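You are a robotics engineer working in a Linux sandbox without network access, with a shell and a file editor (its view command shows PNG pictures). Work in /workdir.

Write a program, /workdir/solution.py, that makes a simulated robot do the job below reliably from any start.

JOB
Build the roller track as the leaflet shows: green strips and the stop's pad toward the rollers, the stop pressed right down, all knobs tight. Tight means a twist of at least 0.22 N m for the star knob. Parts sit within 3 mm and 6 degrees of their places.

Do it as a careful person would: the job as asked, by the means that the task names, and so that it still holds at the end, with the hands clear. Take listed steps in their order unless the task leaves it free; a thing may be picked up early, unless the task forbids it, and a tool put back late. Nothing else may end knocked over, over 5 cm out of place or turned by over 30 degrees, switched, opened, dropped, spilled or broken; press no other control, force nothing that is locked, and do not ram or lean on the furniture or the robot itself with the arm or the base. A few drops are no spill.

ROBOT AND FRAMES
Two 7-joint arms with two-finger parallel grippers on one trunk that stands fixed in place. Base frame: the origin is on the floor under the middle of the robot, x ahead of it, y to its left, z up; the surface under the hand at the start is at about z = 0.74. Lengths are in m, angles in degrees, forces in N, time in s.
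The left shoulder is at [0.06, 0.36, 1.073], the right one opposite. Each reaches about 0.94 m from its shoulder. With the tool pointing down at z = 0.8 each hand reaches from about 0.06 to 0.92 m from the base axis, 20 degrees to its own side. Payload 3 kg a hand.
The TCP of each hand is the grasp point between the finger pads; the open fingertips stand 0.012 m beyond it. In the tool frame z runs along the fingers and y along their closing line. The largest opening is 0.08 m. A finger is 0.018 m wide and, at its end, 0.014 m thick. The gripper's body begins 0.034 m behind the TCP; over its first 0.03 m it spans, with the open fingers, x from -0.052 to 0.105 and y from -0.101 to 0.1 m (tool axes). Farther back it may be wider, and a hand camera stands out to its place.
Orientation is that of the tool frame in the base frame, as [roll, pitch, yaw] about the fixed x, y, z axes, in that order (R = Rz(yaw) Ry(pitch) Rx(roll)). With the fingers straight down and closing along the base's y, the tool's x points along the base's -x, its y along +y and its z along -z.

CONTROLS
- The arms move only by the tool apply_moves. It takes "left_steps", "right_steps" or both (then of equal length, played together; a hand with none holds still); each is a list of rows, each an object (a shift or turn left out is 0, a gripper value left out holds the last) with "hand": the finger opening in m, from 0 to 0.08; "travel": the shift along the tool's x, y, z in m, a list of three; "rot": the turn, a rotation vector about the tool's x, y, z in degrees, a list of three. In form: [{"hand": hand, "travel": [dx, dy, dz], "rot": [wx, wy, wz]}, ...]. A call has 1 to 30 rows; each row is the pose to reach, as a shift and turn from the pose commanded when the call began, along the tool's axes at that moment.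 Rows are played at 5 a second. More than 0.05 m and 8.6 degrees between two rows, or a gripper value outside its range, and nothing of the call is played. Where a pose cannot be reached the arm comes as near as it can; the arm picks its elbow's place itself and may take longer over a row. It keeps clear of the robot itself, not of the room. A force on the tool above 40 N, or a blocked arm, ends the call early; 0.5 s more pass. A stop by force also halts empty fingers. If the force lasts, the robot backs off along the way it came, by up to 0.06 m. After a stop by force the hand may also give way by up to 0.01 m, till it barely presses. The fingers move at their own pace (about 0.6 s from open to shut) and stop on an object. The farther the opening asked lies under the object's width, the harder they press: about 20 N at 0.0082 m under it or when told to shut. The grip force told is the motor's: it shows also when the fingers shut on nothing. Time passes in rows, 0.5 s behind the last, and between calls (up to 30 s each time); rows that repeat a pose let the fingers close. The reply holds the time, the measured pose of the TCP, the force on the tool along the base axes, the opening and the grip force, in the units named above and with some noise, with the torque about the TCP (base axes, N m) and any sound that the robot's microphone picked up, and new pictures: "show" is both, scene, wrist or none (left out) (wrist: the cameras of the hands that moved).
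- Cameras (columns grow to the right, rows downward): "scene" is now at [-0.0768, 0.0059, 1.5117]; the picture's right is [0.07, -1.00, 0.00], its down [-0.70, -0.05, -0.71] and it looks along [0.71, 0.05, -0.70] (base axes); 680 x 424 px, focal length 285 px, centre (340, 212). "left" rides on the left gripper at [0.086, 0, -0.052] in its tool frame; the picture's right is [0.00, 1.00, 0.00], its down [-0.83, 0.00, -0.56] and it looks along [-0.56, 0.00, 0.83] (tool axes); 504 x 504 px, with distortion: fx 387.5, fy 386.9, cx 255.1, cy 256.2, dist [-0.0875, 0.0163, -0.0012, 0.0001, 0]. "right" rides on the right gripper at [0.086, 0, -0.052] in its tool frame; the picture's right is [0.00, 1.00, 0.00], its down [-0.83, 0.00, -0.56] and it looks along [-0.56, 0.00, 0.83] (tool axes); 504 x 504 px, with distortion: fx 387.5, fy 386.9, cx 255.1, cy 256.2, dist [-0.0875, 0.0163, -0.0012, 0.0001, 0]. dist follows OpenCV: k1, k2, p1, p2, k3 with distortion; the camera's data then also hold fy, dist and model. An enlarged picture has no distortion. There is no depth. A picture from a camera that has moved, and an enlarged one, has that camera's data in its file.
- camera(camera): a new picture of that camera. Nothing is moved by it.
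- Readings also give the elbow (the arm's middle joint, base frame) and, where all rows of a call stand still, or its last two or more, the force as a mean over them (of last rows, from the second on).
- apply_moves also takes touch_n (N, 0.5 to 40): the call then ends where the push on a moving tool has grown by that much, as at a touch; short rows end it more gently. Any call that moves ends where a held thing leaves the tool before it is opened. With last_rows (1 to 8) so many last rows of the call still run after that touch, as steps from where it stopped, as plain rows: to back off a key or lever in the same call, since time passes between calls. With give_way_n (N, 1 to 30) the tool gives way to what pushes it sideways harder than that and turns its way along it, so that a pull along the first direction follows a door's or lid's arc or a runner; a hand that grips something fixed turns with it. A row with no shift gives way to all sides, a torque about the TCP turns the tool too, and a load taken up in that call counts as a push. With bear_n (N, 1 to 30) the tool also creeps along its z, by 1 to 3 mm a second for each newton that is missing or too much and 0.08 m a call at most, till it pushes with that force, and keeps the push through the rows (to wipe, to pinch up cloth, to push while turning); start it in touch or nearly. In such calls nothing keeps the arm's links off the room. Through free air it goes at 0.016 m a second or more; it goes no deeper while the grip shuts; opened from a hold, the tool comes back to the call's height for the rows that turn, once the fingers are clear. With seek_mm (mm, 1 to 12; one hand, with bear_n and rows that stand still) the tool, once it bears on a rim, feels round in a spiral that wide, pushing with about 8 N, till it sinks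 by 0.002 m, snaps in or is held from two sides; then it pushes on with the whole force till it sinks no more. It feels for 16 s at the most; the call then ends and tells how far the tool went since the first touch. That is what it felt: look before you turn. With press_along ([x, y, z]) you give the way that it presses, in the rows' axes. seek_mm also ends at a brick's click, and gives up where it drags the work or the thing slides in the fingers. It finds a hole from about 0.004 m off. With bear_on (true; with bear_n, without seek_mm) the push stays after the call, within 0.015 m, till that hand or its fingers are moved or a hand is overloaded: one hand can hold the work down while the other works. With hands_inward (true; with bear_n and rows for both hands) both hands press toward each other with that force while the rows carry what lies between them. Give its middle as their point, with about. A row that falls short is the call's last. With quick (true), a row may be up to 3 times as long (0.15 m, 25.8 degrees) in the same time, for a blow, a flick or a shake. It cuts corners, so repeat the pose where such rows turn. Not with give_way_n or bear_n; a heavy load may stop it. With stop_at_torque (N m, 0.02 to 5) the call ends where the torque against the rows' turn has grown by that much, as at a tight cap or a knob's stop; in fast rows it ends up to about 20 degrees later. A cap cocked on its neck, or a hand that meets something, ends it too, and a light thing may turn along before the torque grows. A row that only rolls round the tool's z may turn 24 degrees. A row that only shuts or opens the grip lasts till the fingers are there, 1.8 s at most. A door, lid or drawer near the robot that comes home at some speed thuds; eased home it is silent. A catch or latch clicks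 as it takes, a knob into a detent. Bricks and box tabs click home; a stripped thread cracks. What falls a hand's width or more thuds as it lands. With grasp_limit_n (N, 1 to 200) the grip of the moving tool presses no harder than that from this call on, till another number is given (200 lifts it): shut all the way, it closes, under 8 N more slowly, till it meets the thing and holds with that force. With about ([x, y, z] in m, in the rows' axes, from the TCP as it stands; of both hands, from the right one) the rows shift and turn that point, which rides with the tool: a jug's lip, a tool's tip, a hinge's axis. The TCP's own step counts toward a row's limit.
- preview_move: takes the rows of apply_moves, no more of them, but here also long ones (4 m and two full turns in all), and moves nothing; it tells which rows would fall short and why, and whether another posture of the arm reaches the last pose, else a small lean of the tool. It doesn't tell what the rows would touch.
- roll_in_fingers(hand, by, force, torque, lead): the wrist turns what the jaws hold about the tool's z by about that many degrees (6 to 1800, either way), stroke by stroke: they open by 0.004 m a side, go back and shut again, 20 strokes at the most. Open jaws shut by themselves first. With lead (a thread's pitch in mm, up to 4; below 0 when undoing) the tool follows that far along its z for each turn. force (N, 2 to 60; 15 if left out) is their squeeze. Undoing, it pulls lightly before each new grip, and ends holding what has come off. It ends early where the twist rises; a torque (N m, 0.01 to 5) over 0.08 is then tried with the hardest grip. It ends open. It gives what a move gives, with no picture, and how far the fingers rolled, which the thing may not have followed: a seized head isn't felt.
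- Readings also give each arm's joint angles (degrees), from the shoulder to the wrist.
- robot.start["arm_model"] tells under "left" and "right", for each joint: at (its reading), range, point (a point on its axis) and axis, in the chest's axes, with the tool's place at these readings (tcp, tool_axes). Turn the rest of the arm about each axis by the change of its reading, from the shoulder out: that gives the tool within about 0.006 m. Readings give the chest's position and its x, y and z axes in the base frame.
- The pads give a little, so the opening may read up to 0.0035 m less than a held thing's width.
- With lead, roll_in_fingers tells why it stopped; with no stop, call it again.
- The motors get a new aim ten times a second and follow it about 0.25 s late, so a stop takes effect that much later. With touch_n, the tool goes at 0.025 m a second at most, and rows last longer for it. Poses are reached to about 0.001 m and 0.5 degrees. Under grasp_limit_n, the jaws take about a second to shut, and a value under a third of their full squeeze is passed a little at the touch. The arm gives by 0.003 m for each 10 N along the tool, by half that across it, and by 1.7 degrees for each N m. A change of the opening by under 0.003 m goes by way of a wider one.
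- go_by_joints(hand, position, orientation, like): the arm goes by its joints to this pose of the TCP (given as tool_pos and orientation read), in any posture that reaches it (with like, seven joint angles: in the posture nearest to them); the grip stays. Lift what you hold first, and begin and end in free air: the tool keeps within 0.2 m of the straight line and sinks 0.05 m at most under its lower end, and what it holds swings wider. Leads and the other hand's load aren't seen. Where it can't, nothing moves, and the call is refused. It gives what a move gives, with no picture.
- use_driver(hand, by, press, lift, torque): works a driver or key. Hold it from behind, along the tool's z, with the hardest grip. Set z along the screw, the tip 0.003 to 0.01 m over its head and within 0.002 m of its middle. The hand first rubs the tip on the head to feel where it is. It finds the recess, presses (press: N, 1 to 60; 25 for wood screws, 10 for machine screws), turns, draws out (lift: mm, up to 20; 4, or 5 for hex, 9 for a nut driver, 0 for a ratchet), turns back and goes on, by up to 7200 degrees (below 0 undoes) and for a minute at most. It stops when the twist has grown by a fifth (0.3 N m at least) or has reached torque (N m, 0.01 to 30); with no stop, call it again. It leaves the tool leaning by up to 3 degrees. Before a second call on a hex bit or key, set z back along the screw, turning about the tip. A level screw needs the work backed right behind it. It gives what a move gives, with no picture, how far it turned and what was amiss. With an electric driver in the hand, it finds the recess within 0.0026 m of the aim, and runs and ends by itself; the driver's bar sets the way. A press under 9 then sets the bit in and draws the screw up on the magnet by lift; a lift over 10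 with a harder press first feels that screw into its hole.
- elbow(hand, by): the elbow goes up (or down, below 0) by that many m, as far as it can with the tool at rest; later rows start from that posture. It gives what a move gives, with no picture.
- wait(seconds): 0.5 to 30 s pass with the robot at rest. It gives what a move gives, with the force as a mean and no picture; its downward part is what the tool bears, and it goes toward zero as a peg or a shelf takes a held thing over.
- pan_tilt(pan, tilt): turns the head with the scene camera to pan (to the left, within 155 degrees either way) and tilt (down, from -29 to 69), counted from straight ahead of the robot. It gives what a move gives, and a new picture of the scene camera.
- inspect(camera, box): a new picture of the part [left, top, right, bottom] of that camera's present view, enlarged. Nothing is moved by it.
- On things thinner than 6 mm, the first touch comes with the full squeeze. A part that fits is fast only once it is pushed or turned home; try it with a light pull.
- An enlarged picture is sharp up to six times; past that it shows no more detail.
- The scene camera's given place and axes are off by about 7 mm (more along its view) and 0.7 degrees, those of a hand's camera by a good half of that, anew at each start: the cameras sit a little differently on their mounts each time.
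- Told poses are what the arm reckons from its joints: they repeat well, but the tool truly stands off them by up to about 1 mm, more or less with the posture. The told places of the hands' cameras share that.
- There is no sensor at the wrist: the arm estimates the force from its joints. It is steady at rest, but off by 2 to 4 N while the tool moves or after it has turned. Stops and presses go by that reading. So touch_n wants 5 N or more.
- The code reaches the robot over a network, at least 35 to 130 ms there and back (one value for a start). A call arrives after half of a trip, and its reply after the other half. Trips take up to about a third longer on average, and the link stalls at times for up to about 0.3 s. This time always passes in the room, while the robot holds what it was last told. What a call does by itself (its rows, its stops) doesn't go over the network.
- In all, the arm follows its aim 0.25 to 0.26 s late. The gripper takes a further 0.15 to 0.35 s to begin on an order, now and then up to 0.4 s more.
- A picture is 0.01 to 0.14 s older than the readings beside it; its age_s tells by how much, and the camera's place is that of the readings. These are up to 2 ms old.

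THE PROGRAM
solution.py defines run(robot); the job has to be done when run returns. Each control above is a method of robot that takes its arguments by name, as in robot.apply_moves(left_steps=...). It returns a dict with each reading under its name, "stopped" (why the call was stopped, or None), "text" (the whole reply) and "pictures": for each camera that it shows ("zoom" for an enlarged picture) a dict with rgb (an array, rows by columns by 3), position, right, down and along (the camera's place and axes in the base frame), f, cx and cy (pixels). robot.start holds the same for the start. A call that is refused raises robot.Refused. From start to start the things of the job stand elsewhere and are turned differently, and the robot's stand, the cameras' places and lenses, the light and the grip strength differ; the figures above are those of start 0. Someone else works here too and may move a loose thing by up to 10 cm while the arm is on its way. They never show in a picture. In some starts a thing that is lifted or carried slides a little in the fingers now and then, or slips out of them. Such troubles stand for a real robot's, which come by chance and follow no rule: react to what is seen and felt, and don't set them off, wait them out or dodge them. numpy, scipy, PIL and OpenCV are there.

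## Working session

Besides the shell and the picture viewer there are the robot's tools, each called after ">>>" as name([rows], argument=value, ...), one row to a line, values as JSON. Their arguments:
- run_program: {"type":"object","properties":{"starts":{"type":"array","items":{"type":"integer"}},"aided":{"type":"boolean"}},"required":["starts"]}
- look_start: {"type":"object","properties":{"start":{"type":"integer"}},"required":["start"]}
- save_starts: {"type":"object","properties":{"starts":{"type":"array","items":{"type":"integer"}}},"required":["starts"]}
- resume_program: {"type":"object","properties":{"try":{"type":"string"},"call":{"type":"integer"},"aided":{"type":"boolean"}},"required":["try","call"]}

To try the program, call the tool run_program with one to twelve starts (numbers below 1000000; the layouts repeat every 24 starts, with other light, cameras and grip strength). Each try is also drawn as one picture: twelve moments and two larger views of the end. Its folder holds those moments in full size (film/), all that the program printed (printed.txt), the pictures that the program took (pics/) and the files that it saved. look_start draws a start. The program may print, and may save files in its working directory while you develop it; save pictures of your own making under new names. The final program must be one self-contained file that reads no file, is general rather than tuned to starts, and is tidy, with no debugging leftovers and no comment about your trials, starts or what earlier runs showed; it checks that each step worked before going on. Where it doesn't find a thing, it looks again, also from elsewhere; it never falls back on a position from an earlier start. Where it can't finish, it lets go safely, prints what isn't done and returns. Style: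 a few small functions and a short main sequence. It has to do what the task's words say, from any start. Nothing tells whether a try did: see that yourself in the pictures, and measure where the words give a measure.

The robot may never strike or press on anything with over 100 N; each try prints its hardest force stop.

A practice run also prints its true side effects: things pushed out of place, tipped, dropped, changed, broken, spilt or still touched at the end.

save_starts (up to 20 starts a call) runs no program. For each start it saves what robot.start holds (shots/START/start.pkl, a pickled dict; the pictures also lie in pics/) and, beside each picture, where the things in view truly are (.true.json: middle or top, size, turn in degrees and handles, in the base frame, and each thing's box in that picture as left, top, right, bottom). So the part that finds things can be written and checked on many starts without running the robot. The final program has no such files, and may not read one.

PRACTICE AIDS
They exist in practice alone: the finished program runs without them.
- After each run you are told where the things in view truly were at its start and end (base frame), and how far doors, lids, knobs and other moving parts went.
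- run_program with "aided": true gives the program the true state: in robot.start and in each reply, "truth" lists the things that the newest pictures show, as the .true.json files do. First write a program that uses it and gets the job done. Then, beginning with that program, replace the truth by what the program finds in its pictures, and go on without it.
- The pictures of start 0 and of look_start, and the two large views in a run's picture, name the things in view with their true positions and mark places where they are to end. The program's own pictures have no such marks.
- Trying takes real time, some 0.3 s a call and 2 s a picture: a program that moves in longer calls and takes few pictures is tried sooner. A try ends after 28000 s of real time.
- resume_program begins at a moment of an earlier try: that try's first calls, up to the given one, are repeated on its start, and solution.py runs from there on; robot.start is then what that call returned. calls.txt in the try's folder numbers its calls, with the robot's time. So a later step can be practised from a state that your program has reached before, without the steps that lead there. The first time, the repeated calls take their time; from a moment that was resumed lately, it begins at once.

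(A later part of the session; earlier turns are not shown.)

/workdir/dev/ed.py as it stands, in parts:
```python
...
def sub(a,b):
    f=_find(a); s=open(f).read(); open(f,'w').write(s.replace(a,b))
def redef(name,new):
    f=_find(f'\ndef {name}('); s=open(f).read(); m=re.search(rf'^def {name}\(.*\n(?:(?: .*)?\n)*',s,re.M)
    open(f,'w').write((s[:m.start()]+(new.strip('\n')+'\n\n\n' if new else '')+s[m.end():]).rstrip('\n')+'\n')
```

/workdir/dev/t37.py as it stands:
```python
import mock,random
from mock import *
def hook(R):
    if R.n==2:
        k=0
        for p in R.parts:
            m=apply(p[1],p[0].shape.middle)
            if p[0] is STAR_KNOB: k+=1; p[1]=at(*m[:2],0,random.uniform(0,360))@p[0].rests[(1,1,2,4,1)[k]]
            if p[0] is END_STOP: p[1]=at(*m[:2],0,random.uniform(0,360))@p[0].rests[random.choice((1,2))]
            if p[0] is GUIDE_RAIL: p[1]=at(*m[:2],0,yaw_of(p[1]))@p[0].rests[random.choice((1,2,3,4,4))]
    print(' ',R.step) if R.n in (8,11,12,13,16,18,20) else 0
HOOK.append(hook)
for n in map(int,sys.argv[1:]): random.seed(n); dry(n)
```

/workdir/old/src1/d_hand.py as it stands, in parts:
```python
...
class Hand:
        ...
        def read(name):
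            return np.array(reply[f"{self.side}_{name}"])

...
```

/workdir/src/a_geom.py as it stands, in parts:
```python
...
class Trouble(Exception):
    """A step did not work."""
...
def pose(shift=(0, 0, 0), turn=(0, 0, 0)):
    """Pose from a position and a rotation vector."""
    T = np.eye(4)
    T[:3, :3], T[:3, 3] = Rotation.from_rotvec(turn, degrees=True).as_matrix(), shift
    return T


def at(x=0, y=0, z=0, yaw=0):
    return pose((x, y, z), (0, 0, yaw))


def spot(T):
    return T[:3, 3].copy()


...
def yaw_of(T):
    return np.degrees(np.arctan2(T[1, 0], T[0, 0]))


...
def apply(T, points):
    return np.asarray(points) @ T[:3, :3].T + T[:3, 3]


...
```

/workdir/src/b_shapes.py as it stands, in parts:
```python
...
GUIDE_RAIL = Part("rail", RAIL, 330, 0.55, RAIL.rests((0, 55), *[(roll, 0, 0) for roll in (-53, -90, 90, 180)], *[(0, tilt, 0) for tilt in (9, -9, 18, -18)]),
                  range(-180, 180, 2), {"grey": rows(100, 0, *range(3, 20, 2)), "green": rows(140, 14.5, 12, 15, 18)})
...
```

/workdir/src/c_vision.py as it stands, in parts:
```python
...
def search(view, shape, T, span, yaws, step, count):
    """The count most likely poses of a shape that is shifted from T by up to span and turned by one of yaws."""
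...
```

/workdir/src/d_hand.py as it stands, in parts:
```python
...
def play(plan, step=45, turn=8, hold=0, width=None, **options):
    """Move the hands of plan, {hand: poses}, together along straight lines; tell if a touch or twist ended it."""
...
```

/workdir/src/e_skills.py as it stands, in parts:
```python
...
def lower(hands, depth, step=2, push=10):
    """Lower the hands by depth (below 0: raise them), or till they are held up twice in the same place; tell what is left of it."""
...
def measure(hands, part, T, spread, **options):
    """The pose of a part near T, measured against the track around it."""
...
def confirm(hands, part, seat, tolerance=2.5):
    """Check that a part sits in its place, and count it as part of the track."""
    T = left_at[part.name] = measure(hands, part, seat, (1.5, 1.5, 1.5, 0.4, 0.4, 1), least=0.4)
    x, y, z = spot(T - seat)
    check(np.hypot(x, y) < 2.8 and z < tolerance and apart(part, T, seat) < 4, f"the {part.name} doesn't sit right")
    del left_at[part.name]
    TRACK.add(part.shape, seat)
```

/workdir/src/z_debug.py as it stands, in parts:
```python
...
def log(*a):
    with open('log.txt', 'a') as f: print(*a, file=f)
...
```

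```bash
cd /workdir && cat src/f_steps.py src/z_debug.py; cat dev/build.sh dev/resume.sh dev/lost.sh
```

```text
# ---------------------------------------------------------------- the steps

STOP_SEAT = at(0, -190, 36)


def fit_roller(hand, part, slot):
    """The hand leans no more than its reach demands, and brings the roller in over the frame's end, lined up."""
    seat = at(0, slot, 40)
    holds = [pose(turn=(-hand.sign * (lean - 8) / 4.5, 0, 0)) @ grip((-lean, 0, 2 + lean / 8), 0, lean) for lean in range(8, 40, 2)]
    holds = [G for G in holds if hand.reaches(at(x=4) @ seat @ G)]
    alike = [at(yaw=yaw) @ pose(turn=(roll, 0, 0)) for yaw in (0, 180) for roll in (0, 9, -9)]
    take(hand, part, lambda T: [T @ turn @ G for G in holds for turn in alike])
    hand.held = min(hand.held @ alike, key=lambda held: norm(turn_of(holds[0] @ held)))
    y = spot(hand.pose)[1]
    set_down(hand, seat, 20, [(0, 200 * np.sign(y))] * bool(abs(y) > 200))
    confirm([hand], part, seat)


def pass_stop(left):
    """Stand the stop on the near bar, where the right hand gets at it."""
    take(left, END_STOP, lambda T: [T @ grip((0, 4, 42), yaw, lean) for yaw, lean in ((180, -10), (180, -20), (0, 28))])
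    set_down(left, END_STOP.spare, 8, tolerance=2)


def fit_stop(right):
    take(right, END_STOP, lambda T: [T @ grip((0, 4, 42))])
    set_down(right, at(z=3) @ STOP_SEAT, 16, push=16)


def press_stop(right):
    right.move(STOP_SEAT @ grip((0, 0, 100)), STOP_SEAT @ grip((0, 0, 80)), width=0, hold=3)
    lower([right], 14, 4)
    right.move(hold=12, bear_n=28)
    right.shift(z=20)
    right.move(aim(apply(STOP_SEAT, (0, 0, 40)), 150, -40, 0), width=80, hold=1)
    confirm([right], END_STOP, STOP_SEAT, 1.5)


def rail_grips(yaw):
    return lambda T: [T @ grip((x, 3, 17), yaw) for x in (0, 12, -12, 24, -24)]


def fit_near_rail(right, left):
    seat = at(-79, 0, 50, -90)
    take(right, GUIDE_RAIL, rail_grips(0))
    left.swing(aim((-79, 200, 130), 220, 90, 0))
    left.move(aim((-79, 150, 85), 220, 90, 0), width=80)
    set_down(right, seat, 33, [(-200, 0)] * bool(spot(right.pose)[0] < -150), [left])
    confirm([right, left], GUIDE_RAIL, seat)


def pass_far_rail(left):
    """No hand reaches the middle of the far rail's place: lay the rail on the rollers, where both get at its ends."""
    T = left_at[GUIDE_RAIL.name] = next(find(left, GUIDE_RAIL, rail_grips(180)), at())
    if spot(T)[2] < 45 or not upright(T) or yaw_of(T) < 0:
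        take(left, GUIDE_RAIL, rail_grips(180))
        set_down(left, at(-28, 55, 54.5, 84), 10, [(-250, 120)] * bool(spot(left.pose)[0] < -80), tolerance=3)
    return left_at[GUIDE_RAIL.name]


def end_grip(hand, out):
    """Tool pose, in the far rail's axes, with the outer fingertip of the open hand at the rail's end."""
    return grip((hand.sign * (156 + out), 0, 11), -90, 28) @ pose(turn=(-16 * hand.sign, 0, 0)) @ at(0, 40 * hand.sign, -12)


def pinch_rail(hands, T):
    """Press the rail that lies near T between the two hands, and tell its pose."""
    for hand in hands:
        hand.swing(at(z=130) @ T @ end_grip(hand, 40))
    play({hand: [at(z=70) @ T @ end_grip(hand, 10)] for hand in hands}, hold=1)
    T = left_at[GUIDE_RAIL.name] = measure(hands, GUIDE_RAIL, T, LYING)
    play({hand: [at(z=30) @ T @ end_grip(hand, 8)] for hand in hands})
    check(lower(hands, 30, 10) < 5, "the fingers don't get to the rail's ends")
    play({hand: [T @ end_grip(hand, -10)] for hand in hands}, step=2, hold=2)
    return T


def thread_rail(hands, T, seat):
    """Carry the pinched rail from T over its studs, line its holes up with them and lower it."""
    def misses(height):
        T = measure(hands, GUIDE_RAIL, left.pose @ left.held, (3, 3, 3, 1, 2, 1))
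        left.held = inv(left.pose) @ T
        return apply(at(z=height) @ seat, holes) - apply(T, holes)

    left, holes = hands[0], [(112 * hand.sign, 0, 0) for hand in hands]
    across = at(*spot(seat), yaw_of(seat) - yaw_of(T)) @ at(*-spot(T))
    play({hand: [at(z=34) @ hand.pose, at(z=38) @ across @ hand.pose] for hand in hands}, step=4, turn=2, hold=1)
    left.held = inv(left.pose) @ at(z=38) @ seat
    for _ in range(3):
        for _ in range(6):
            shifts = misses(32)
            if abs(shifts).max() < 0.6:
                break
            shifts[:, 1] = shifts[:, 1].mean()
            play({hand: [pose(shift) @ hand.pose] for hand, shift in zip(hands, shifts)}, step=2, hold=1)
        play({hand: [at(z=-8) @ hand.pose] for hand in hands}, step=1.5, hold=1)
        if (misses(27)[:, 2] > 0).all():
            return lower(hands, 17)
    raise Trouble("the rail doesn't go onto its studs")


def fit_far_rail(*hands):
    T, seat = pinch_rail(hands, pass_far_rail(hands[0])), at(79, 0, 50, 90)
    way_back = {hand: [at(z=36) @ hand.pose, at(z=3) @ hand.pose] for hand in hands}
    try:
        thread_rail(hands, T, seat)
    except Trouble:
        play(way_back, step=4, turn=2)
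        raise
    finally:
        play({hand: [at(y=18 * hand.sign) @ hand.pose, at(-20, 18 * hand.sign, 50) @ hand.pose] for hand in hands}, step=5, hold=1)
    confirm(hands, GUIDE_RAIL, seat)


def take_knob(hand, least_lean):
    """Take a knob from the table, each finger on two of its six lobes; a far one with the very fingertips."""
    def grips(T):
        return [T @ at(yaw=60 * round((yaw * hand.sign - yaw_of(T)) / 60)) @ grip((-short, 0, 16 + lean / 12), 0, lean)
                for yaw, lean, short in ways if lean >= least_lean and spot(T)[2] < 5]

    ways = [(yaw, 0, 0) for yaw in (150, 200, 100)]
    ways += [(yaw, lean, short) for lean, short in ((35, 0), (45, 0), (45, 5), (45, 10)) for yaw in (10, 45, -20)]
    take(hand, STAR_KNOB, grips)


def detour(hand, x, y):
    """Places on a knob's way that keep it low and beside the frame: between the rollers it would be lost."""
    entry = (-180, y) if x < 0 else (x, 250 if y > 0 else -280)
    return [(-180, end) for end in (-280, 250) if (spot(hand.pose)[1] / end > 0.8) != (entry[1] == end)] + [entry]


def pass_knob(right):
    """Put a knob down before the frame, where the left hand gets at it."""
    take_knob(right, 0)
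    G = grip((0, 0, spot(inv(right.held))[2]), 180 * round(yaw_of(right.pose) / 180), lean_of(right.pose))
    put_down(right, *[at(x, y) @ G for x, y in detour(right, *spot(STAR_KNOB.spare)[:2])])


def wrist_range(hand, lean):
    """The yaw at which a stroke on a knob begins, and how far it can go with this lean of the hand."""
    return (23 - 17 * hand.sign, 46) if lean > 10 else (75 + 70 * hand.sign, 150)


def stroke(hand, start, angle):
    """Grip the knob, turn it clockwise, let go and go back."""
    hand.move(hand.pose, turned(hand.pose, -angle), width=0, stop_at_torque=0.5)
    hand.move(hand.pose, turned(hand.pose, wrap(yaw_of(start) - yaw_of(hand.pose))), width=46)
    hand.move(start)


def start_knob(hand, stud, lean):
    """Set a knob on its stud, unless one was left on it, and turn it; let go only if its thread then stands a light pull."""
    if norm(spot(left_at.get(STAR_KNOB.name, at()) - stud)) > 15:
        take_knob(hand, lean)
        yaw, _ = wrist_range(hand, lean_of(hand.pose))
        above = stud @ at(z=13.5, yaw=yaw - yaw_of(inv(hand.held)))
        carry(hand, above, detour(hand, *spot(stud)[:2]))
        line_up(hand, above, 0.8)
        lower([hand], 9)
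        hand.move(turned(hand.pose, -46, spot(hand.held)), stop_at_torque=0.5)
        check(lower([hand], -20, 1.2) < -11, "the knob's thread hasn't taken")
        let_go(hand)
    del left_at[STAR_KNOB.name]


def see_knob(hand, T):
    """The pose of a knob on its stud, near T but turned any way."""
    seen = refit([hand.look()], STAR_KNOB, T, (0.7, 0.7, 3, 0.5, 0.5, 20))
    check(norm(spot(seen - T)[:2]) < 3, "the knob isn't on its stud")
    return at(*spot(T)[:2], spot(seen)[2], yaw_of(seen))


def tighten_knob(hand, stud, lean):
    """Turn the knob till it is down on the rail and, twice running, stays behind the fingers at their hardest grip."""
    yaw, sweep = wrist_range(hand, lean)
    start = stud @ grip((0, 0, 19), yaw, lean)
    hand.travel(start, width=46)
    hand.move(start, hold=1)
    T, stayed = see_knob(hand, stud @ at(z=4)), 0
    for _ in range(3600 // sweep):
        angle = 30 if stayed else sweep
        count = 300 // sweep if spot(T - stud)[2] > 2.5 and not stayed else 1
        for _ in range(count):
            stroke(hand, start, angle)
        before, T = T, see_knob(hand, turned(T, -count * angle))
        stayed = stayed + 1 if abs(wrap(yaw_of(T) - yaw_of(before), 60)) < 4 else 0
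        if stayed == 2:
            break
    check(stayed == 2 and spot(T - stud)[2] < 3.5, "the knob isn't down and tight")
    TRACK.add(KNOB, T)
    hand.shift(z=40)


# ---------------------------------------------------------------- the job

def back_off(hand):
    """Put back what the hand holds, or note about where it was lost, and take the hand away."""
    if hand.part and hand.width > 10:
        with suppress(Trouble):
            return put_down(hand, hand.source)
    if hand.part:
        x, y, _ = spot(hand.source + hand.pose) / 2
        left_at[hand.part.name] = at(x, y, yaw=yaw_of(hand.source @ hand.held))
        hand.part = None
    let_go(hand)


def attempt(hands, step, *arguments):
    """Do a step with the other hand out of the way; try it anew if it doesn't work."""
    busy = [hand for hand in hands if any(hand is argument for argument in arguments)]
    for tries_left in range(6, -1, -1):
        try:
            for hand in hands:
                if hand not in busy or len(busy) > 1:
                    hand.rest()
            return step(*arguments)
        except (Trouble, hands[0].robot.Refused) as trouble:
            print(f"{step.__name__}: {trouble}")
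            for hand in busy:
                with suppress(Trouble):
                    back_off(hand)
            if not tries_left:
                raise


def job(left, right):
    steps = [(find_frame, right), (find_frame, left),
             (fit_roller, left, STEEL_ROLLER, 84), (fit_roller, left, STEEL_ROLLER, 140),
             (fit_roller, right, STEEL_ROLLER, 28), (fit_roller, right, STEEL_ROLLER, -28),
             (fit_roller, left, BRAKE_ROLLER, -84), (fit_roller, right, STEEL_ROLLER, -140),
             (pass_stop, left), (fit_stop, right), (press_stop, right),
             (fit_far_rail, left, right), (fit_near_rail, right, left), (pass_knob, right)]
    for x, bringer, turner in (79, left, left), (-79, right, right), (-79, right, left), (79, right, right):
        stud, lean = at(x, 112 * turner.sign, 70), 35 * (x > 0)
        steps += [(start_knob, bringer, stud, lean if bringer is turner else 35), (tighten_knob, turner, stud, lean)]
    return steps


def run(robot):
    hands = Hand(robot, "left"), Hand(robot, "right")
    steps = job(*hands)
    try:
        while steps:
            attempt(hands, *steps[0])
            del steps[0]
        print("The roller track is built.")
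    except (Trouble, robot.Refused):
        print("Not done:", ", ".join(dict.fromkeys(step.__name__ for step, *_ in steps)))
    for hand in hands:
        with suppress(Trouble, robot.Refused):
            hand.rest()


# ================= DEBUG (development only)
import pickle, os, time, traceback, sys, json
np.set_printoptions(precision=2, suppress=True, linewidth=220)
def log(*a):
    with open('log.txt', 'a') as f: print(*a, file=f)
def vs(v, n=1): return '[' + ' '.join(f'{x:.{n}f}' for x in v) + ']'
def ps(T): return f'{vs(spot(T))} {vs(turn_of(T))}'
CALL = [0]
_note = Hand.note
def note(s, r):
    _note(s, r); s.r = r
    extra = {k: v for k, v in r.items() if not k.startswith(('left_', 'right_', 'chest', 'head', 'time', 'text', 'pictures', 'truth', 'stopped', 'arm_model', 'stops so')) and 'joints allow' not in k}
    z = s.pose[:3, 2]; st = r['stopped'] or ''
    if 'asked' in st: st = 'TWIST' if 'torque' in st else 'TOUCH'
    log(f"  #{CALL[0]}", s.side[0], r['time'], vs(spot(s.pose)), f'yaw {yaw_of(s.pose):.1f} lean {np.degrees(np.arccos(min(1, -z[2]))):.1f}', 'F', vs(r[s.side + '_wrist_force']), 'M', vs(r[s.side + '_ft_torque'], 2), 'w', round(float(s.width), 1), r[s.side + '_grip_force'], 'q', vs(r[s.side + '_joint angles'], 0), st, extra or '')
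Hand.note = note
_look = Hand.look
def look(s, *a, **k):
    v = _look(s, *a, **k); v.name = f'{CALL[0]:04d}_{s.side[0]}'
    with open('views.txt', 'a') as f: print(json.dumps([v.name, s.frame.tolist(), s.mount.tolist(), s.pose.tolist(), s.width]), file=f)
    return v
Hand.look = look
def overlay(v, items, scale=2):
    im = cv2.resize(v.rgb[:, :, ::-1].clip(0, 255).astype(np.uint8), None, fx=scale, fy=scale, interpolation=cv2.INTER_CUBIC)
    for (sh, T), col in zip(items, [(0, 0, 255), (255, 80, 0), (0, 200, 0), (255, 0, 255)] * 9):
        P = apply(T, v.outline(sh, T)[0]); P = P[v.shows(P)]
        for u in v.project(P): cv2.circle(im, tuple(np.round(((u + .5) * scale - .5) * 16).astype(int).tolist()), 16, col, -1, cv2.LINE_AA, 4)
    return im
def shape_name(sh): return next((k for k, v in globals().items() if v is sh), '?')
def dump(v, *items): cv2.imwrite(f'o_{getattr(v, "name", "x")}.jpg', overlay(v, items, 1.5), [cv2.IMWRITE_JPEG_QUALITY, 80])
DEBUG_FITS = [True]
_fit = fit
FITS = []
def fit(views, shape, T, spread, *a):
    T1, q = _fit(views, shape, T, spread, *a); FITS.append((T1, q))
    if shape is TRACK: views[0].F = T1, q
    return T1, q
_refit = refit
def refit(views, part, T, *a, **k):
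    FITS.clear(); T1 = None; t = time.process_time()
    try:
        T1 = _refit(views, part, T, *a, **k); return T1
    finally:
        T1, q = next((f for f in FITS if f[0] is T1), max(FITS, key=lambda f: f[1]))
        log('    fit', sys._getframe(1).f_code.co_name, views[0].name, shape_name(part.shape), f'n{len(FITS)}', 'd', vs(spot(T1 - T)), vs(turn_of(T1 @ inv(T))), 'at', ps(T1), f'q {q:.2f}', *[f'F{vs(spot(v.F[0]))}{v.F[1]:.2f}' for v in views if hasattr(v, 'F')])
        if DEBUG_FITS:
            for v in views: dump(v, (part.shape, T1))
_recognise = recognise
def recognise(view, part, *a):
    found = _recognise(view, part, *a)
    if DEBUG_FITS:
        log('    seen', view.name, part.name, *[f'{vs(spot(T))}{yaw_of(T):.0f}:{q:.2f}' + f' up{vs(T[2, :3])}' * bool(T[2, 2] < .99) for T, q in found[:5] if q > .25]); dump(view, *[(part.shape, T) for T, q in found[:4 if a[1] > 50 else 1]])
    return found
_adjust = adjust
def adjust(model, spread, reach):
    x, q = _adjust(model, spread, reach)
    if len(spread) > 6: log('CAL', vs(x, 2), f'q {q:.2f}')
    return x, q
_check = check
def check(c, text):
    if not c: log('TROUBLE', CALL[0], text)
    _check(c, text)
built = []
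_add = Shape.add
def add(s, shape, T): built.append((shape, T)); _add(s, shape, T)
Shape.add = add
def nominal(n, T):
    x, y, z = spot(T); return {'ROLLER': at(0, 28 * round(y / 28), 40), 'STOP': STOP_SEAT, 'RAIL': at(79 * np.sign(x), 0, 50, 90 * np.sign(x)), 'KNOB': T}[n]
STEP = [0]
_attempt = attempt
def attempt(hands, step, *a):
    with open('states.txt', 'a') as f:
        print(json.dumps(dict(step=STEP[0], call=CALL[0], cal=[(h.frame.tolist(), h.mount.tolist()) for h in hands], built=[(shape_name(s), T.tolist()) for s, T in built], left_at={k: T.tolist() for k, T in left_at.items()})), file=f)
    if STEP[0] >= globals().get('UNTIL', 99): raise Trouble('until')
    log('STEP', STEP[0], step.__name__, a[0].side, 'call', CALL[0], time.strftime('%H:%M:%S')); STEP[0] += 1
    return _attempt(hands, step, *a)
_job = job
def job(*hands):
    steps = _job(*hands)
    if 'RESUME' in globals():
        for h, (f, m) in zip(hands, RESUME['cal']):
            h.pose = inv(np.array(f)) @ h.frame @ h.pose; h.frame, h.mount = np.array(f), np.array(m)
        [TRACK.add(globals()[s], nominal(s, np.array(T))) for s, T in RESUME['built']]; left_at.update({k: np.array(T) for k, T in RESUME['left_at'].items()})
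        STEP[0] = RESUME['step']; CALL[0] += RESUME['call']; steps = steps[STEP[0]:]
        if 'PRE' in globals(): PRE(*hands)
    return steps
class Counting:
    def __init__(s, r): s._r = r
    def __getattr__(s, k):
        a = getattr(s._r, k)
        if k in ('start', 'Refused'): return a
        def f(**kw):
            CALL[0] += 1
            assert CALL[0] < globals().get('CAP', 1200), 'call cap'
            try: return a(**kw)
            except s._r.Refused as e:
                log('TROUBLE', CALL[0], 'refused', k, e); raise
        return f
_run = run
def run(robot):
    try: _run(Counting(robot))
    except Exception:
        log(traceback.format_exc()); print(traceback.format_exc()[-300:])
    log('END', CALL[0], time.strftime('%H:%M:%S'))
_which = which_way_up
def which_way_up(hand, T):
    FITS.clear(); T1 = _which(hand, T)
    log('    way up', f'{CALL[0]:04d}_{hand.side[0]}', *[f'up{f[0][2, 2]:+.1f}:{f[1]:.2f}' for f in FITS[-2:]], 'kept' if T1 is T else 'FLIPPED'); return T1
#!/bin/bash
# usage: build.sh [extra files...]  -> solution.py with debug hooks
cd /workdir; cat src/[a-y]_*.py "$@" src/z_debug.py > solution.py; python3 -c "import ast;ast.parse(open('solution.py').read())"; wc -l solution.py
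#!/bin/bash
# resume.sh RUNDIR STEP [UNTIL] [extra files]  -> builds solution.py, prints the call to resume at
cd /workdir
python3 - "$1" "$2" "${3:-99}" <<'P'
import json,sys
s=[x for x in map(json.loads,open(f'runs/{sys.argv[1]}/states.txt')) if x['step']==int(sys.argv[2])][0]
open('tmp/resume.py','w').write(f'\nRESUME={s!r}\nUNTIL={sys.argv[3]}\n'); print('call',s['call'])
P
dev/build.sh tmp/resume.py "${@:4}"
#!/bin/bash
# lost.sh RUNDIR OLDSTEP NEWSTEP UNTIL CALL HANDINDEX PART X Y : resume right after a loss
cd /workdir
python3 - "$@" <<'P'
import json,sys
r,old,new,until,call,h,part,x,y=sys.argv[1:]
s=[x for x in map(json.loads,open(f'runs/{r}/states.txt')) if x['step']==int(old)][0]; s['step']=int(new); s['call']=int(call); s['left_at']={}
open('tmp/resume.py','w').write(f'''
RESUME={s!r}
UNTIL={until}
def PRE(*hands):
    h=hands[{h}]; h.part,h.source,h.held={part},grip(({x},{y},20)),grip(); back_off(h)
''')
P
dev/build.sh tmp/resume.py
```

```bash
cd /workdir && ls runs | tail -20; cat dev/lb; dev/lb 040_start102 255 290 2>&1 | cut -c1-230 | head -90
```

```text
032_start84
033_start85
034_start85
035_start85
036_start100
036_start101
036_start102
036_start103
036_start104
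036_start105
036_start106
036_start107
036_start96
036_start97
036_start98
036_start99
037_start102
038_start102
039_start102
040_start102
#!/usr/bin/env python3
# brief log: lb RUN first_call last_call [x: no moves]
import sys,re,glob
a,b=int(sys.argv[2]),int(sys.argv[3]); call=0; moves=len(sys.argv)<5
for l in open(glob.glob(f'/workdir/runs/{sys.argv[1]}')[0]+'/log.txt'):
    m=re.search(r'#(\d+)|(\d{4})_[lr]|call (\d+)',l)
    if m: call=int(next(g for g in m.groups() if g))
    if not a<=call<=b: continue
    l=re.sub(r' +',' ',l.rstrip()); l=re.sub(r'-0\.0\b','0',l); l=re.sub(r'\.0\b','',l)
    if l.startswith(' fit'): print(l.replace(' fit measure','  m').replace(' fit ','  ')[:170])
    elif l.startswith(' #'):
        if moves or 'TOUCH' in l or 'stopped' in l: print(re.sub(r' q \[.*?\]| M \[.*?\]|yaw |lean ','',l)[:170] if 'Q' not in sys.argv[0] else re.sub('yaw |lean ','',l)[:220])
    else: print(l[:135])
 #255 l 483 [-29.8 55.8 129.8] -96 0.5 F [-0.6 2.1 -1] w 37.4 0
 #256 l 484.5 [-29.2 56.1 199.7] -96.4 0.5 F [0 1.5 -1.9] w 79.8 0.1
 #257 l 491.9 [-22 214.9 217.5] -6.2 31.6 F [3.9 -5.5 1.7] w 79.8 0
 #258 r 494 [-55.6 -103.8 213.5] -6.2 32.4 F [-0.1 -2 -0.7] w 79.8 0
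 #259 l 495.1 [-25.2 187 157.1] -6.1 31.6 F [4.3 -6.4 -0.9] w 79.8 0
 #259 r 495.1 [-52.5 -74.7 154.7] -6.4 32.4 F [0.9 -2 1.2] w 79.8 0.1
  m 0260_l RAIL n2 d [0.3 -0.7 1] [-0.1 0 -0.1] at [-28 54.5 55.8] [0.3 -0.6 84] q 0.80 F[0.2 0.1 0]0.70 F[0.2 0.1 -0.3]0.67
 #262 l 498 [-25.8 183.8 118.3] -6.2 32 F [3.6 -4.3 0.4] w 79.8 0
 #262 r 498 [-52 -71.9 116.4] -6.4 32.5 F [2.1 -3.1 -0.7] w 79.8 0.1
 #263 l 499.8 [-25.8 184.1 88] -6.2 32 F [-1.3 0.1 1.4] w 79.8 0.1
 #263 r 499.8 [-52.1 -72.1 86] -6.3 32.4 F [-1.5 1.8 1.3] w 79.8 0.1
 #264 l 502.8 [-24.7 176.4 88] -6 31.3 F [2.4 16 -0.7] w 80.1 1.5
 #264 r 502.8 [-48.4 -64.6 85] -6.1 31.8 F [-2 -17.2 1] w 80.1 0.2
 #265 l 509.4 [34.9 140.6 120.3] -2.3 31.1 F [1.5 16.5 0.2] w 80.1 1.2
 #265 r 509.4 [28.1 -100.6 116.5] -2.4 31.5 F [-4.1 -14.9 -0.4] w 80.1 0.2
 #266 l 512.5 [68.3 120.5 119.6] -0.5 31.1 F [0.8 14.2 1.5] w 80.1 1.2
 #266 r 512.5 [72 -121.3 116.1] 0 31.5 F [-1.8 -16.5 -0.5] w 80.1 0.2
  m 0267_l RAIL n16 d [1.5 -0.7 -5.8] [-1.1 1.3 0.5] at [80.5 -0.7 82.2] [0.1 1.9 90.5] q 0.76 F[-0.2 -0.1 -0.3]0.74 F[-0.1 0.1 0]0.50
 #269 l 515.4 [66.4 110.2 122.2] -0.7 31.4 F [1.5 0.2 -0.9] w 79.8 0.1
 #269 r 515.4 [69.7 -119.5 114.6] -0.1 31.6 F [-1.7 -14.8 0] w 80.1 0.6
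  m 0270_l RAIL n60 d [1.8 3.6 -6.3] [0.5 -0.1 0] at [79.2 -7.9 79.8] [-0.1 2 89.9] q 0.31 F[-0.3 0 0.1]0.71 F[0.2 0 0]0.62
 #272 l 521.1 [65.8 117.9 127.2] -0.6 31.6 F [-0.7 -0.9 0.7] w 79.8 0
 #272 r 521.1 [71 -119.1 115.1] -0.1 31.2 F [-2.3 -27.8 1.4] w 80.1 0.7
  m 0273_l RAIL n16 d [1.2 1.1 -5.4] [-0.1 0.4 0.4] at [79.8 0.7 80] [0 2.6 90.3] q 0.80 F[-0.2 0 -0.5]0.82 F[0.2 0 -0.2]0.55
 #275 l 525.1 [65.8 117.5 132.5] -0.6 31.6 F [-1.3 0.5 1.3] w 79.8 0.1
 #275 r 525.1 [69.3 -119.4 113.8] -0.2 31.4 F [-1 -25.3 1.5] w 80.1 0.8
  m 0276_l RAIL n2 d [-0.6 0.3 -5.9] [0.2 -0.1 -0.3] at [79.2 0.7 79.3] [0.1 2.3 90] q 0.83 F[-0.2 -0.1 -0.3]0.84 F[-0.2 -0.1 0.1]0.75
 #278 l 527.6 [65.4 116.5 138] -0.6 31.6 F [-1 -0.8 -1] w 79.8 0
 #278 r 527.6 [69 -119.4 113.7] -0.2 31.4 F [-1.2 -25.6 1.3] w 80.1 1.1
  m 0279_l RAIL n2 d [0.3 0.9 -5.8] [0 0 0] at [79.2 0.6 79] [0 2.3 90] q 0.73 F[-0.2 -0.1 -0.3]0.86 F[-0.6 -0.1 0.1]0.70
 #281 l 530.4 [65.4 115.8 143.8] -0.7 31.6 F [0.3 -0.3 2] w 79.8 0
 #281 r 530.4 [68.6 -119.2 113.7] -0.2 31.4 F [-1 -24 2] w 80.1 0.4
  m 0282_l RAIL n2 d [-0.2 0.8 -5.8] [0.1 0 -0.2] at [78.8 0.7 79] [0.1 2.2 89.7] q 0.85 F[-0.2 0 -0.3]0.88 F[0.3 0 0]0.62
 #284 l 533 [64.4 115.4 149.6] -0.7 31.6 F [-0.1 -1.1 0] w 79.8 0
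 #284 r 533 [68.8 -119.3 113.5] -0.2 31.4 F [-0.6 -23 2.3] w 80.1 0.2
 #285 l 534.9 [64.2 115.5 141.5] -0.6 31.6 F [1.3 0.3 2.2] w 79.8 0
 #285 r 534.9 [69.4 -119.5 109.4] -0.2 31.8 F [-2.2 -23.1 7.6] w 80.1 0.8
  m 0286_l RAIL n2 d [1.5 0.2 0.3] [0.7 -0.5 0.2] at [79.3 0.6 77] [0.2 1.4 90] q 0.78 F[-0.1 0 -0.1]0.88 F[0.1 0 0.2]0.60
  m 0288_l RAIL n2 d [0 0 0.1] [0 0 0] at [79.3 0.6 77.1] [0.3 1.3 90] q 0.83 F[-0.1 -0.1 -0.2]0.86 F[0.1 0.1 0.2]0.67
 #290 l 539 [64.2 115.4 147.7] -0.6 31.6 F [0.4 -0.5 -0.5] w 79.8 0.1
 #290 r 539 [68.9 -119.6 109.6] -0.3 31.8 F [-0.7 -21.3 3.1] w 80.1 0.5
```

```bash
cd /workdir && for d in runs/036_* runs/032_* runs/028_*; do python3 - $d <<'P'
import sys,re
L=open(sys.argv[1]+'/log.txt').read().split('\n')
out=[];on=False
for l in L:
    if l.startswith('STEP'): on='fit_far_rail' in l
    if on and 'fit measure' in l and 'RAIL' in l:
        m=re.search(r' d \[(.*?)\] \[(.*?)\] at \[(.*?)\] \[(.*?)\] q ([\d.]+)',l)
        x=float(m.group(3).split()[0])
        if x>60: out.append(f"d[{m.group(1)}]r{m.group(2).split()[0]} z{m.group(3).split()[2]}")
print(sys.argv[1][5:],len(out),' | '.join(out[:4]))
P
done; dev/pm 3 1.0 040_102:260 040_102:267 040_102:270 040_102:261 040_102:268 040_102:273
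```

```text
036_start100 5 d[0.8 -0.0 -0.6]r0.6 z87.4 | d[-0.6 -0.1 1.5]r-0.5 z82.3 | d[-0.6 0.1 -0.1]r0.0 z82.3 | d[-0.0 0.1 0.4]r-0.1 z74.5
036_start101 6 d[-6.2 3.8 -0.1]r2.8 z87.9 | d[1.1 0.9 -1.0]r0.5 z87.0 | d[-0.8 -0.2 1.0]r-0.3 z81.5 | d[-0.0 0.1 0.3]r-0.1 z81.9
036_start102 5 d[0.7 -0.2 -1.4]r0.5 z86.6 | d[-0.9 -0.0 1.1]r-0.3 z81.7 | d[-0.7 0.0 0.4]r-0.2 z81.8 | d[0.2 -0.2 0.1]r-0.1 z74.7
036_start103 6 d[0.7 0.1 -0.5]r0.3 z87.5 | d[-1.6 -0.2 1.0]r-0.3 z81.5 | d[-0.0 0.1 -0.5]r0.2 z82.1 | d[-0.3 -0.2 0.1]r-0.2 z82.0
036_start104 10 d[0.7 0.9 -2.2]r0.4 z85.8 | d[-0.9 0.3 0.3]r-0.3 z82.2 | d[-0.2 -0.1 2.1]r-0.6 z77.1 | d[-0.0 -0.0 0.0]r-0.0 z77.1
036_start105 4 d[-0.1 -0.4 -0.9]r0.6 z87.1 | d[-0.9 -0.2 0.9]r-0.5 z81.7 | d[-0.1 0.1 0.4]r0.0 z74.4 | d[0.3 0.1 -0.5]r0.1 z49.5
036_start106 4 d[1.2 0.6 -0.4]r0.2 z87.6 | d[-1.1 -0.0 0.6]r-0.1 z81.9 | d[0.1 0.3 0.3]r-0.1 z74.4 | d[-0.0 0.1 -0.5]r-0.0 z49.5
036_start107 6 d[9.5 1.5 1.7]r-0.1 z89.7 | d[0.7 1.4 -1.4]r1.0 z86.6 | d[-1.2 -0.0 1.3]r-0.4 z82.1 | d[-0.5 -0.0 0.5]r-0.2 z82.3
036_start96 4 d[1.0 -0.1 -1.4]r0.4 z86.6 | d[-0.8 -0.1 0.3]r-0.3 z82.1 | d[0.4 0.0 0.2]r-0.0 z74.7 | d[-0.1 0.3 -0.2]r0.0 z49.8
036_start97 5 d[0.4 -0.4 -1.7]r0.4 z86.3 | d[-0.8 -0.3 0.9]r-0.4 z81.7 | d[-0.5 0.1 0.6]r-0.1 z82.1 | d[-0.2 0.0 0.4]r-0.1 z74.9
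036_start98 5 d[1.4 -0.2 -2.1]r0.5 z85.9 | d[-2.1 -0.0 1.1]r-0.4 z81.8 | d[0.1 -0.1 -0.5]r0.3 z82.2 | d[0.1 0.2 -0.2]r-0.0 z74.8
036_start99 5 d[0.7 -0.5 -1.9]r0.1 z86.1 | d[-0.5 -0.1 0.6]r-0.1 z81.9 | d[-0.7 -0.0 0.1]r-0.1 z81.8 | d[-0.1 0.2 0.3]r-0.1 z74.6
032_start84 0 
028_start55 0 
```

View /workdir/tmp/m.jpg

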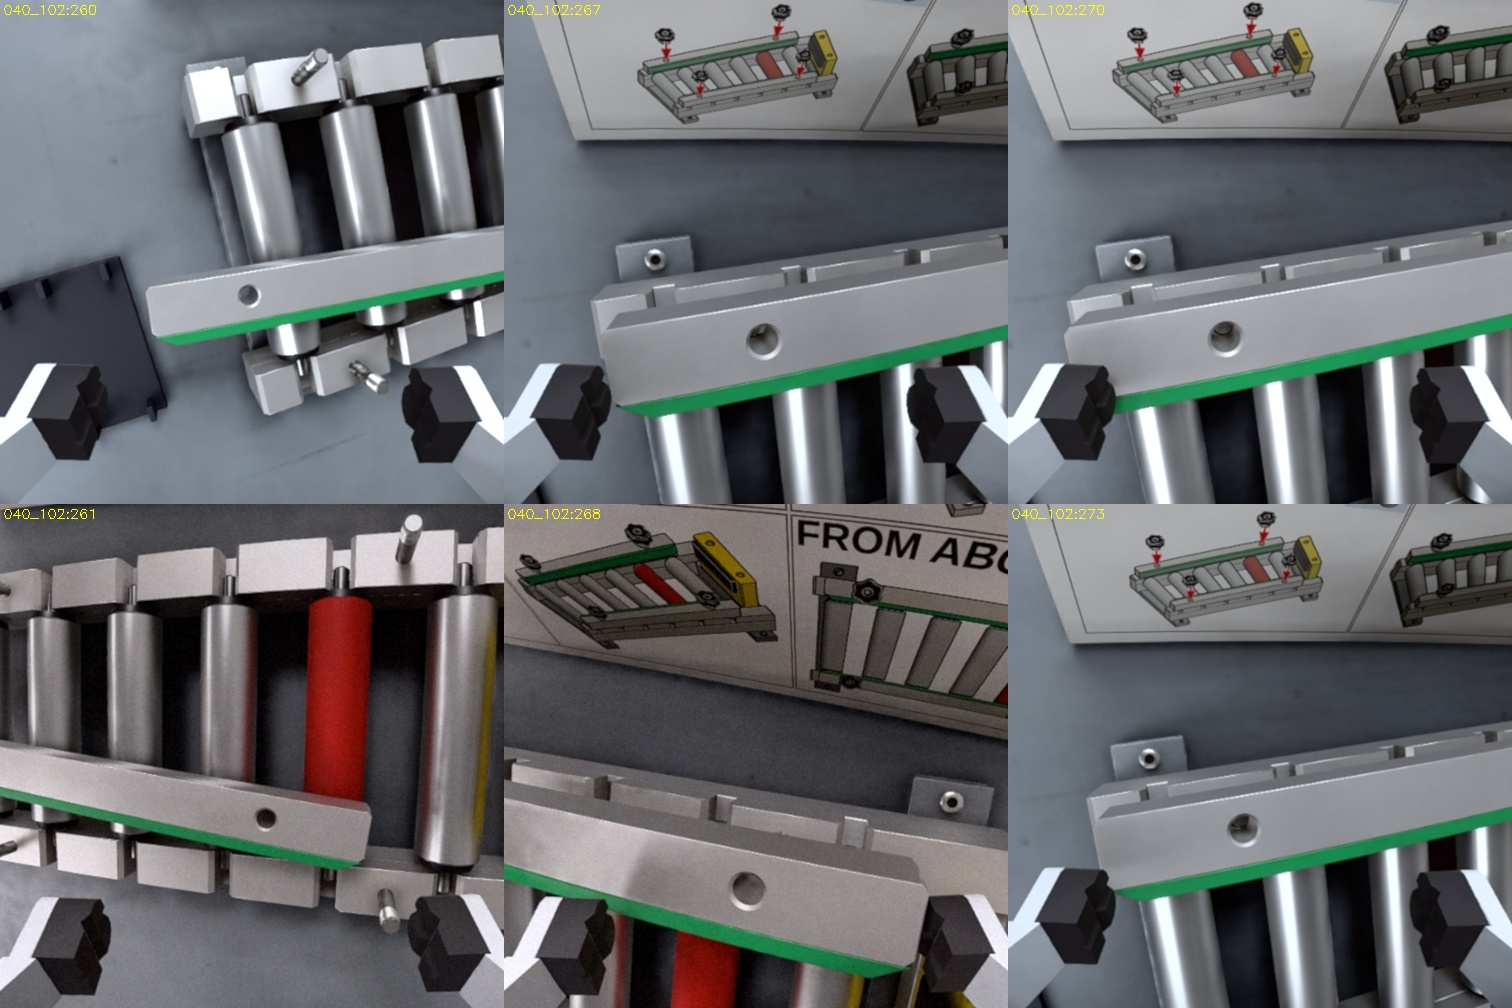

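```bash
cd /workdir && cat dev/ed.py | head -30; python3 - <<'P'
import sys; sys.path.insert(0,'dev')
from ed import *
import inspect; print(inspect.signature(sub), inspect.signature(redef))
P
cat tmp/resume.py | cut -c1-200; grep -c . runs/040_start102/calls.txt; sed -n '264,269p' runs/040_start102/calls.txt | cut -c1-150
```

```text
import re,glob
def _find(a):
    fs=[f for f in glob.glob('/workdir/src/[a-y]_*.py') if a in open(f).read()]; assert len(fs)==1,(a,fs); return fs[0]
def sub(a,b):
    f=_find(a); s=open(f).read(); open(f,'w').write(s.replace(a,b))
def redef(name,new):
    f=_find(f'\ndef {name}('); s=open(f).read(); m=re.search(rf'^def {name}\(.*\n(?:(?: .*)?\n)*',s,re.M)
    open(f,'w').write((s[:m.start()]+(new.strip('\n')+'\n\n\n' if new else '')+s[m.end():]).rstrip('\n')+'\n')
(a, b) (name, new)

RESUME={'step': 11, 'call': 204, 'cal': [[[[0.9999879436987531, -0.0034520931901172148, 0.003492207002160435, 825.9739183357294], [0.0034405119347521887, 0.999988580448977, 0.0033169035661029782, 10.5
UNTIL=12
def PRE(*hands):
    h=hands[0]; h.part,h.source,h.held=GUIDE_RAIL,grip((-212,144,20)),grip(); back_off(h)
309
264 502.8 s apply_moves
265 509.4 s apply_moves
266 512.5 s apply_moves
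267 512.6 s camera
268 512.6 s camera
269 515.4 s apply_moves
```

```bash
cd /workdir && python3 - <<'P'
import sys; sys.path.insert(0,'dev')
from ed import *
redef('thread_rail','''
def thread_rail(hands, seat):
    """Line the holes of the pinched rail up with the studs below them, and lower it."""
    def misses(height):
        T = measure(hands, GUIDE_RAIL, left.pose @ left.held, (3, 3, 3, 1, 2, 1))
        left.held = inv(left.pose) @ T
        return apply(at(z=height) @ seat, holes) - apply(T, holes)

    left, holes = hands[0], [(112 * hand.sign, 0, 0) for hand in hands]
    left.held = inv(left.pose) @ at(z=38) @ seat
    highest = {hand: hand.pose for hand in hands}  # a fingertip would ride over an end that has slid down
    for _ in range(3):
        for _ in range(6):
            shifts = misses(32)
            shifts[:, 1] = shifts[:, 1].mean()
            shifts[:, 2] = shifts[:, 2].clip(None, [spot(highest[hand] - hand.pose)[2] for hand in hands])
            if abs(shifts).max() < 0.6:
                break
            play({hand: [pose(shift) @ hand.pose] for hand, shift in zip(hands, shifts)}, step=2, hold=1)
        play({hand: [at(z=-8) @ hand.pose] for hand in hands}, step=1.5, hold=1)
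        if (misses(27)[:, 2] > 0).all():
            return lower(hands, 17)
    raise Trouble("the rail doesn't go onto its studs")
''')
sub('''    try:
        thread_rail(hands, T, seat)
''','''    across = at(*spot(seat), yaw_of(seat) - yaw_of(T)) @ at(*-spot(T))
    try:
        play({hand: [at(z=34) @ hand.pose, at(z=38) @ across @ hand.pose] for hand in hands}, step=4, turn=2, hold=1)
        thread_rail(hands, seat)
''')
P
python3 - <<'P'
import json
s=[x for x in map(json.loads,open('/workdir/runs/036_start102/states.txt')) if x['step']==11][0]; s['call']=266; s['step']=12; s['left_at']={}
open('/workdir/tmp/resume.py','w').write(f'''
RESUME={s!r}
UNTIL=12
CAP=310
def PRE(*hands):
    seat=at(79,0,50,90)
    thread_rail(hands, seat)
    play({{hand: [at(y=18 * hand.sign) @ hand.pose, at(-20, 18 * hand.sign, 50) @ hand.pose] for hand in hands}}, step=5, hold=1)
    confirm(hands, GUIDE_RAIL, seat)
''')
P
dev/build.sh tmp/resume.py; cd dev; export OMP_NUM_THREADS=1; (timeout 1500 python3 mock.py 0 5 11 17 > ../tmp/mock.txt 2>&1 &) ; (timeout 1500 python3 t37.py 3 > ../tmp/t37.txt 2>&1 &)
```

```text
1156 solution.py
```

>>> resume_program(try="040_start102", call=266)

```text
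start 102: the program ran to its end; ended at 540 s after 24 calls; force stops 0; side effects: none; picture: runs/041_start102/film.png
truly, at the start (base frame, m): steel roller middle [0.783, 0.378, 0.76], turned -88.0 degrees; steel roller middle [0.786, 0.263, 0.76], turned -88.0 degrees; steel roller middle [0.774, -0.25, 0.76], turned -106.0 degrees; steel roller middle [0.759, -0.305, 0.76], turned -106.0 degrees; brake roller middle [0.785, 0.321, 0.76], turned -88.0 degrees; steel roller middle [0.743, -0.361, 0.76], turned -106.0 degrees; guide rail middle [0.615, 0.156, 0.75], turned -82.0 degrees; guide rail middle [0.585, -0.186, 0.75], turned -89.0 degrees; star knob middle [0.599, -0.451, 0.751], turned -87.0 degrees; star knob middle [0.654, -0.476, 0.751], turned -121.0 degrees; star knob middle [0.784, -0.466, 0.751], turned -107.0 degrees; star knob middle [0.889, -0.418, 0.751], turned -112.0 degrees; end stop middle [0.79, 0.469, 0.766], turned -56.0 degrees; roller cradle middle [0.759, -0.305, 0.749], turned -106.0 degrees
truly, at the end (base frame, m): steel roller middle [0.827, 0.096, 0.78], turned -90.0 degrees; steel roller middle [0.827, 0.152, 0.78], turned -90.0 degrees; steel roller middle [0.827, -0.128, 0.78], turned -90.0 degrees; steel roller middle [0.827, -0.016, 0.78], turned -90.0 degrees; brake roller middle [0.828, -0.072, 0.78], turned -90.0 degrees; steel roller middle [0.826, 0.04, 0.78], turned -90.0 degrees; guide rail middle [0.903, 0.012, 0.8], turned 90.0 degrees; guide rail middle [0.585, -0.186, 0.75], turned -89.0 degrees; star knob middle [0.599, -0.451, 0.751], turned -87.0 degrees; star knob middle [0.654, -0.476, 0.751], turned -121.0 degrees; star knob middle [0.784, -0.466, 0.751], turned -107.0 degrees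; star knob middle [0.889, -0.418, 0.751], turned -112.0 degrees; end stop middle [0.827, -0.174, 0.802], turned -90.0 degrees; roller cradle middle [0.759, -0.305, 0.749], turned -106.0 degrees; roller cradle middle [0.784, 0.318, 0.749], turned -88.0 degrees
Not done: fit_near_rail, pass_knob, start_knob, tighten_knob
```

```bash
cd /workdir && dev/lb 041_start102 0 400 | cut -c1-200; cat tmp/mock.txt tmp/t37.txt; grep -n "TROUBLE\|STEP" runs/028_start55/log.txt | head -20; ls runs | grep start55
```

```text
 #1 l 513 [94.6 131.5 120.1] 0 31.1 F [1.3 15.3 0.6] w 80.1 0.9
 #2 r 514.1 [98.9 -109.6 115.3] -0.3 31.8 F [-1.2 -15.8 0.2] w 80.1 0.7
  m 0269_l RAIL n16 d [1.8 -0.5 -1.7] [0.3 0.1 0.6] at [80.8 -0.5 86.3] [0.3 -0.2 90.6] q 0.83 F[-0.1 -0.3 -0.3]0.74 F[0.2 0 0.2]0.55
 #271 l 517.3 [67.7 120.8 114.8] -0.4 31.1 F [-0.2 15.2 0] w 80.1 1.1
 #271 r 517.3 [68.6 -120.8 111.2] -0.4 31.8 F [-0.9 -16.4 1.6] w 80.1 0.7
  m 0272_l RAIL n2 d [-0.9 -0.2 0.7] [-0.2 -0.1 -0.4] at [78.9 -0.2 81.6] [0.2 -0.1 90.2] q 0.78 F[-0.1 0 -0.2]0.87 F[0.1 0 0]0.67
 #274 l 519.4 [68.7 120.7 114.4] -0.4 31.1 F [0 15.1 0.3] w 80.1 1.9
 #274 r 519.4 [68.6 -120.7 111.2] -0.4 31.8 F [-0.8 -16.2 1.4] w 80.1 1
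  m 0275_l RAIL n2 d [-0.7 0.2 0.3] [0 0 -0.1] at [79.2 -0.1 81.5] [0.2 -0.1 90] q 0.80 F[0 0 -0.2]0.81 F[0.1 0 -0.1]0.64
 #277 l 521.5 [68.7 120.8 114.4] -0.4 31.1 F [0 16 -1.1] w 80.1 1.4
 #277 r 521.5 [68.5 -120.7 112.3] -0.4 31.8 F [-0.7 -16.4 0.5] w 80.1 0.3
  m 0278_l RAIL n2 d [0 -0.1 0.6] [-0.2 0 0] at [79.2 -0.1 82.1] [0.1 0.1 90] q 0.79 F[0 0 -0.2]0.80 F[-0.2 0.1 0]0.70
 #280 l 524.6 [68.7 121.3 107] -0.4 31.1 F [-0.4 18.6 0.5] w 80.1 1
 #280 r 524.6 [67.9 -120.5 105.7] -0.4 31.9 F [-1.1 -16.2 0.8] w 80.1 0.4
  m 0281_l RAIL n2 d [-0.2 -0.1 0.3] [-0.2 -0.1 -0.1] at [79 0.3 74.9] [-0.2 0.1 89.9] q 0.82 F[-0.2 0 -0.1]0.83 F[0.1 0.1 -0.1]0.62
 #283 l 528.1 [68.2 120.9 90] -0.6 31.1 F [0 16.6 -0.5] w 80.1 1.6
 #283 r 528.1 [68.8 -120.9 87.9] -0.3 31.9 F [-1.8 -18.9 -1.8] w 80.1 0.8
 #284 l 532 [46.3 128.5 140.5] -0.5 31.6 F [0.8 -2.6 0.2] w 79.8 0
 #284 r 532 [46.6 -128.5 139.5] -0.2 32.5 F [-0.3 -1.4 -0.4] w 79.8 0.1
  m 0285_l RAIL n2 d [-0.5 -0.1 -0.3] [0.1 0.3 -0.2] at [78.5 -0.1 49.7] [0.3 0.2 89.8] q 0.66 F[-0.2 0 -0.6]0.67 F[0 -0.2 0.3]0.79
 #287 l 534.2 [46.7 129.4 199.9] -0.5 31.6 F [1.7 -2 0.9] w 79.8 0
 #288 l 536.8 [-199.9 399.9 260.3] 90 0.2 F [0.9 -0.6 -1.2] w 79.8 0
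 #289 r 537.8 [46.6 -128.9 199.4] -0.2 32.4 F [-0.1 -0.4 -2.2] w 79.8 0
 #290 r 540.2 [-199.8 -400.5 259.9] -90.2 0.2 F [0.3 -0.5 -2.3] w 79.8 0
END 290 17:29:13
0 250 1762 
5 250 1744 
11 250 1737 
17 250 1766 
  8 pass_stop
   let go ['[-79 -0 104] roll -0 yaw -90 lean 62'] up [1.00 0.00 -0.00] bottom 49 -> [1.00 0.00 0.00]
   let go ['[-79 0 118] roll -0 yaw -90 lean 62'] up [0.47 -0.00 0.88] bottom 49 -> [0.00 0.00 1.00]
  11 fit_far_rail
   let go ['[-36 56 73] roll 56 yaw 87 lean -0'] up [-0.00 0.56 0.83] bottom 54 -> [0.00 0.00 1.00]
  12 fit_near_rail
   let go ['[-36 0 76] roll 56 yaw 93 lean -0'] up [-0.00 0.83 -0.56] bottom 54 -> [0.00 1.00 0.00]
   let go ['[-36 0 73] roll 56 yaw 119 lean 16'] up [-0.00 0.56 0.83] bottom 54 -> [0.00 0.00 1.00]
  13 pass_knob
   let go ['[-180 0 16] roll 0 yaw 180 lean -28'] up [0.00 0.97 0.26] bottom 1 -> [0.00 1.00 0.00]
   let go ['[-180 -0 16] roll 0 yaw 180 lean -28'] up [0.00 0.57 0.82] bottom 0 -> [0.00 0.42 0.91]
   let go ['[-180 -0 18] roll 0 yaw 0 lean 13'] up [0.19 0.33 0.93] bottom -3 -> [0.00 0.42 0.91]
  16 start_knob
   let go ['[-180 -0 18] roll -0 yaw 0 lean 52'] up [0.49 0.85 -0.17] bottom -1 -> [0.00 1.00 0.00]
   let go ['[-180 0 16] roll -0 yaw -180 lean -28'] up [-0.00 0.57 0.82] bottom 0 -> [0.00 0.42 0.91]
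  18 start_knob
  20 start_knob
   let go ['[-180 -0 18] roll -0 yaw -0 lean 52'] up [-0.98 0.00 -0.17] bottom -1 -> [0.00 1.00 0.00]
   let go ['[-180 -0 16] roll -0 yaw -180 lean -28'] up [-0.41 0.57 0.71] bottom 0 -> [0.00 0.79 0.62]
   let go ['[-180 0 17] roll 0 yaw 180 lean -28'] up [0.00 0.41 0.91] bottom -1 -> [0.00 0.42 0.91]
3 402 3069  
    8 pass_stop: left reach [-90 3 191]-156 
    8 pass_stop: left load-steel roller [-79 -38 90]90 
    8 pass_stop: left load-red roller [-79 -38 90]90 
    11 fit_far_rail: left body-frame [-36 56 77]87 
    12 fit_near_rail: right body-frame [-36 0 90]119 
    20 start_knob: right body-rail [-175 -0 26]160
7:STEP 12 fit_near_rail right call 274 08:28:04
20:TROUBLE 286 stopped in row 11 (right hand): the held thing left the tool; the commanded pose is now the measured one
108:TROUBLE 373 the rail stays lying badly
025_start55
027_start55
028_start55
```

```bash
cd /workdir && dev/lost.sh 028_start55 12 12 13 286 1 GUIDE_RAIL -235 -354 && echo "CAP=400" >> tmp/resume.py && dev/build.sh tmp/resume.py
```

```text
1152 solution.py
1153 solution.py
```

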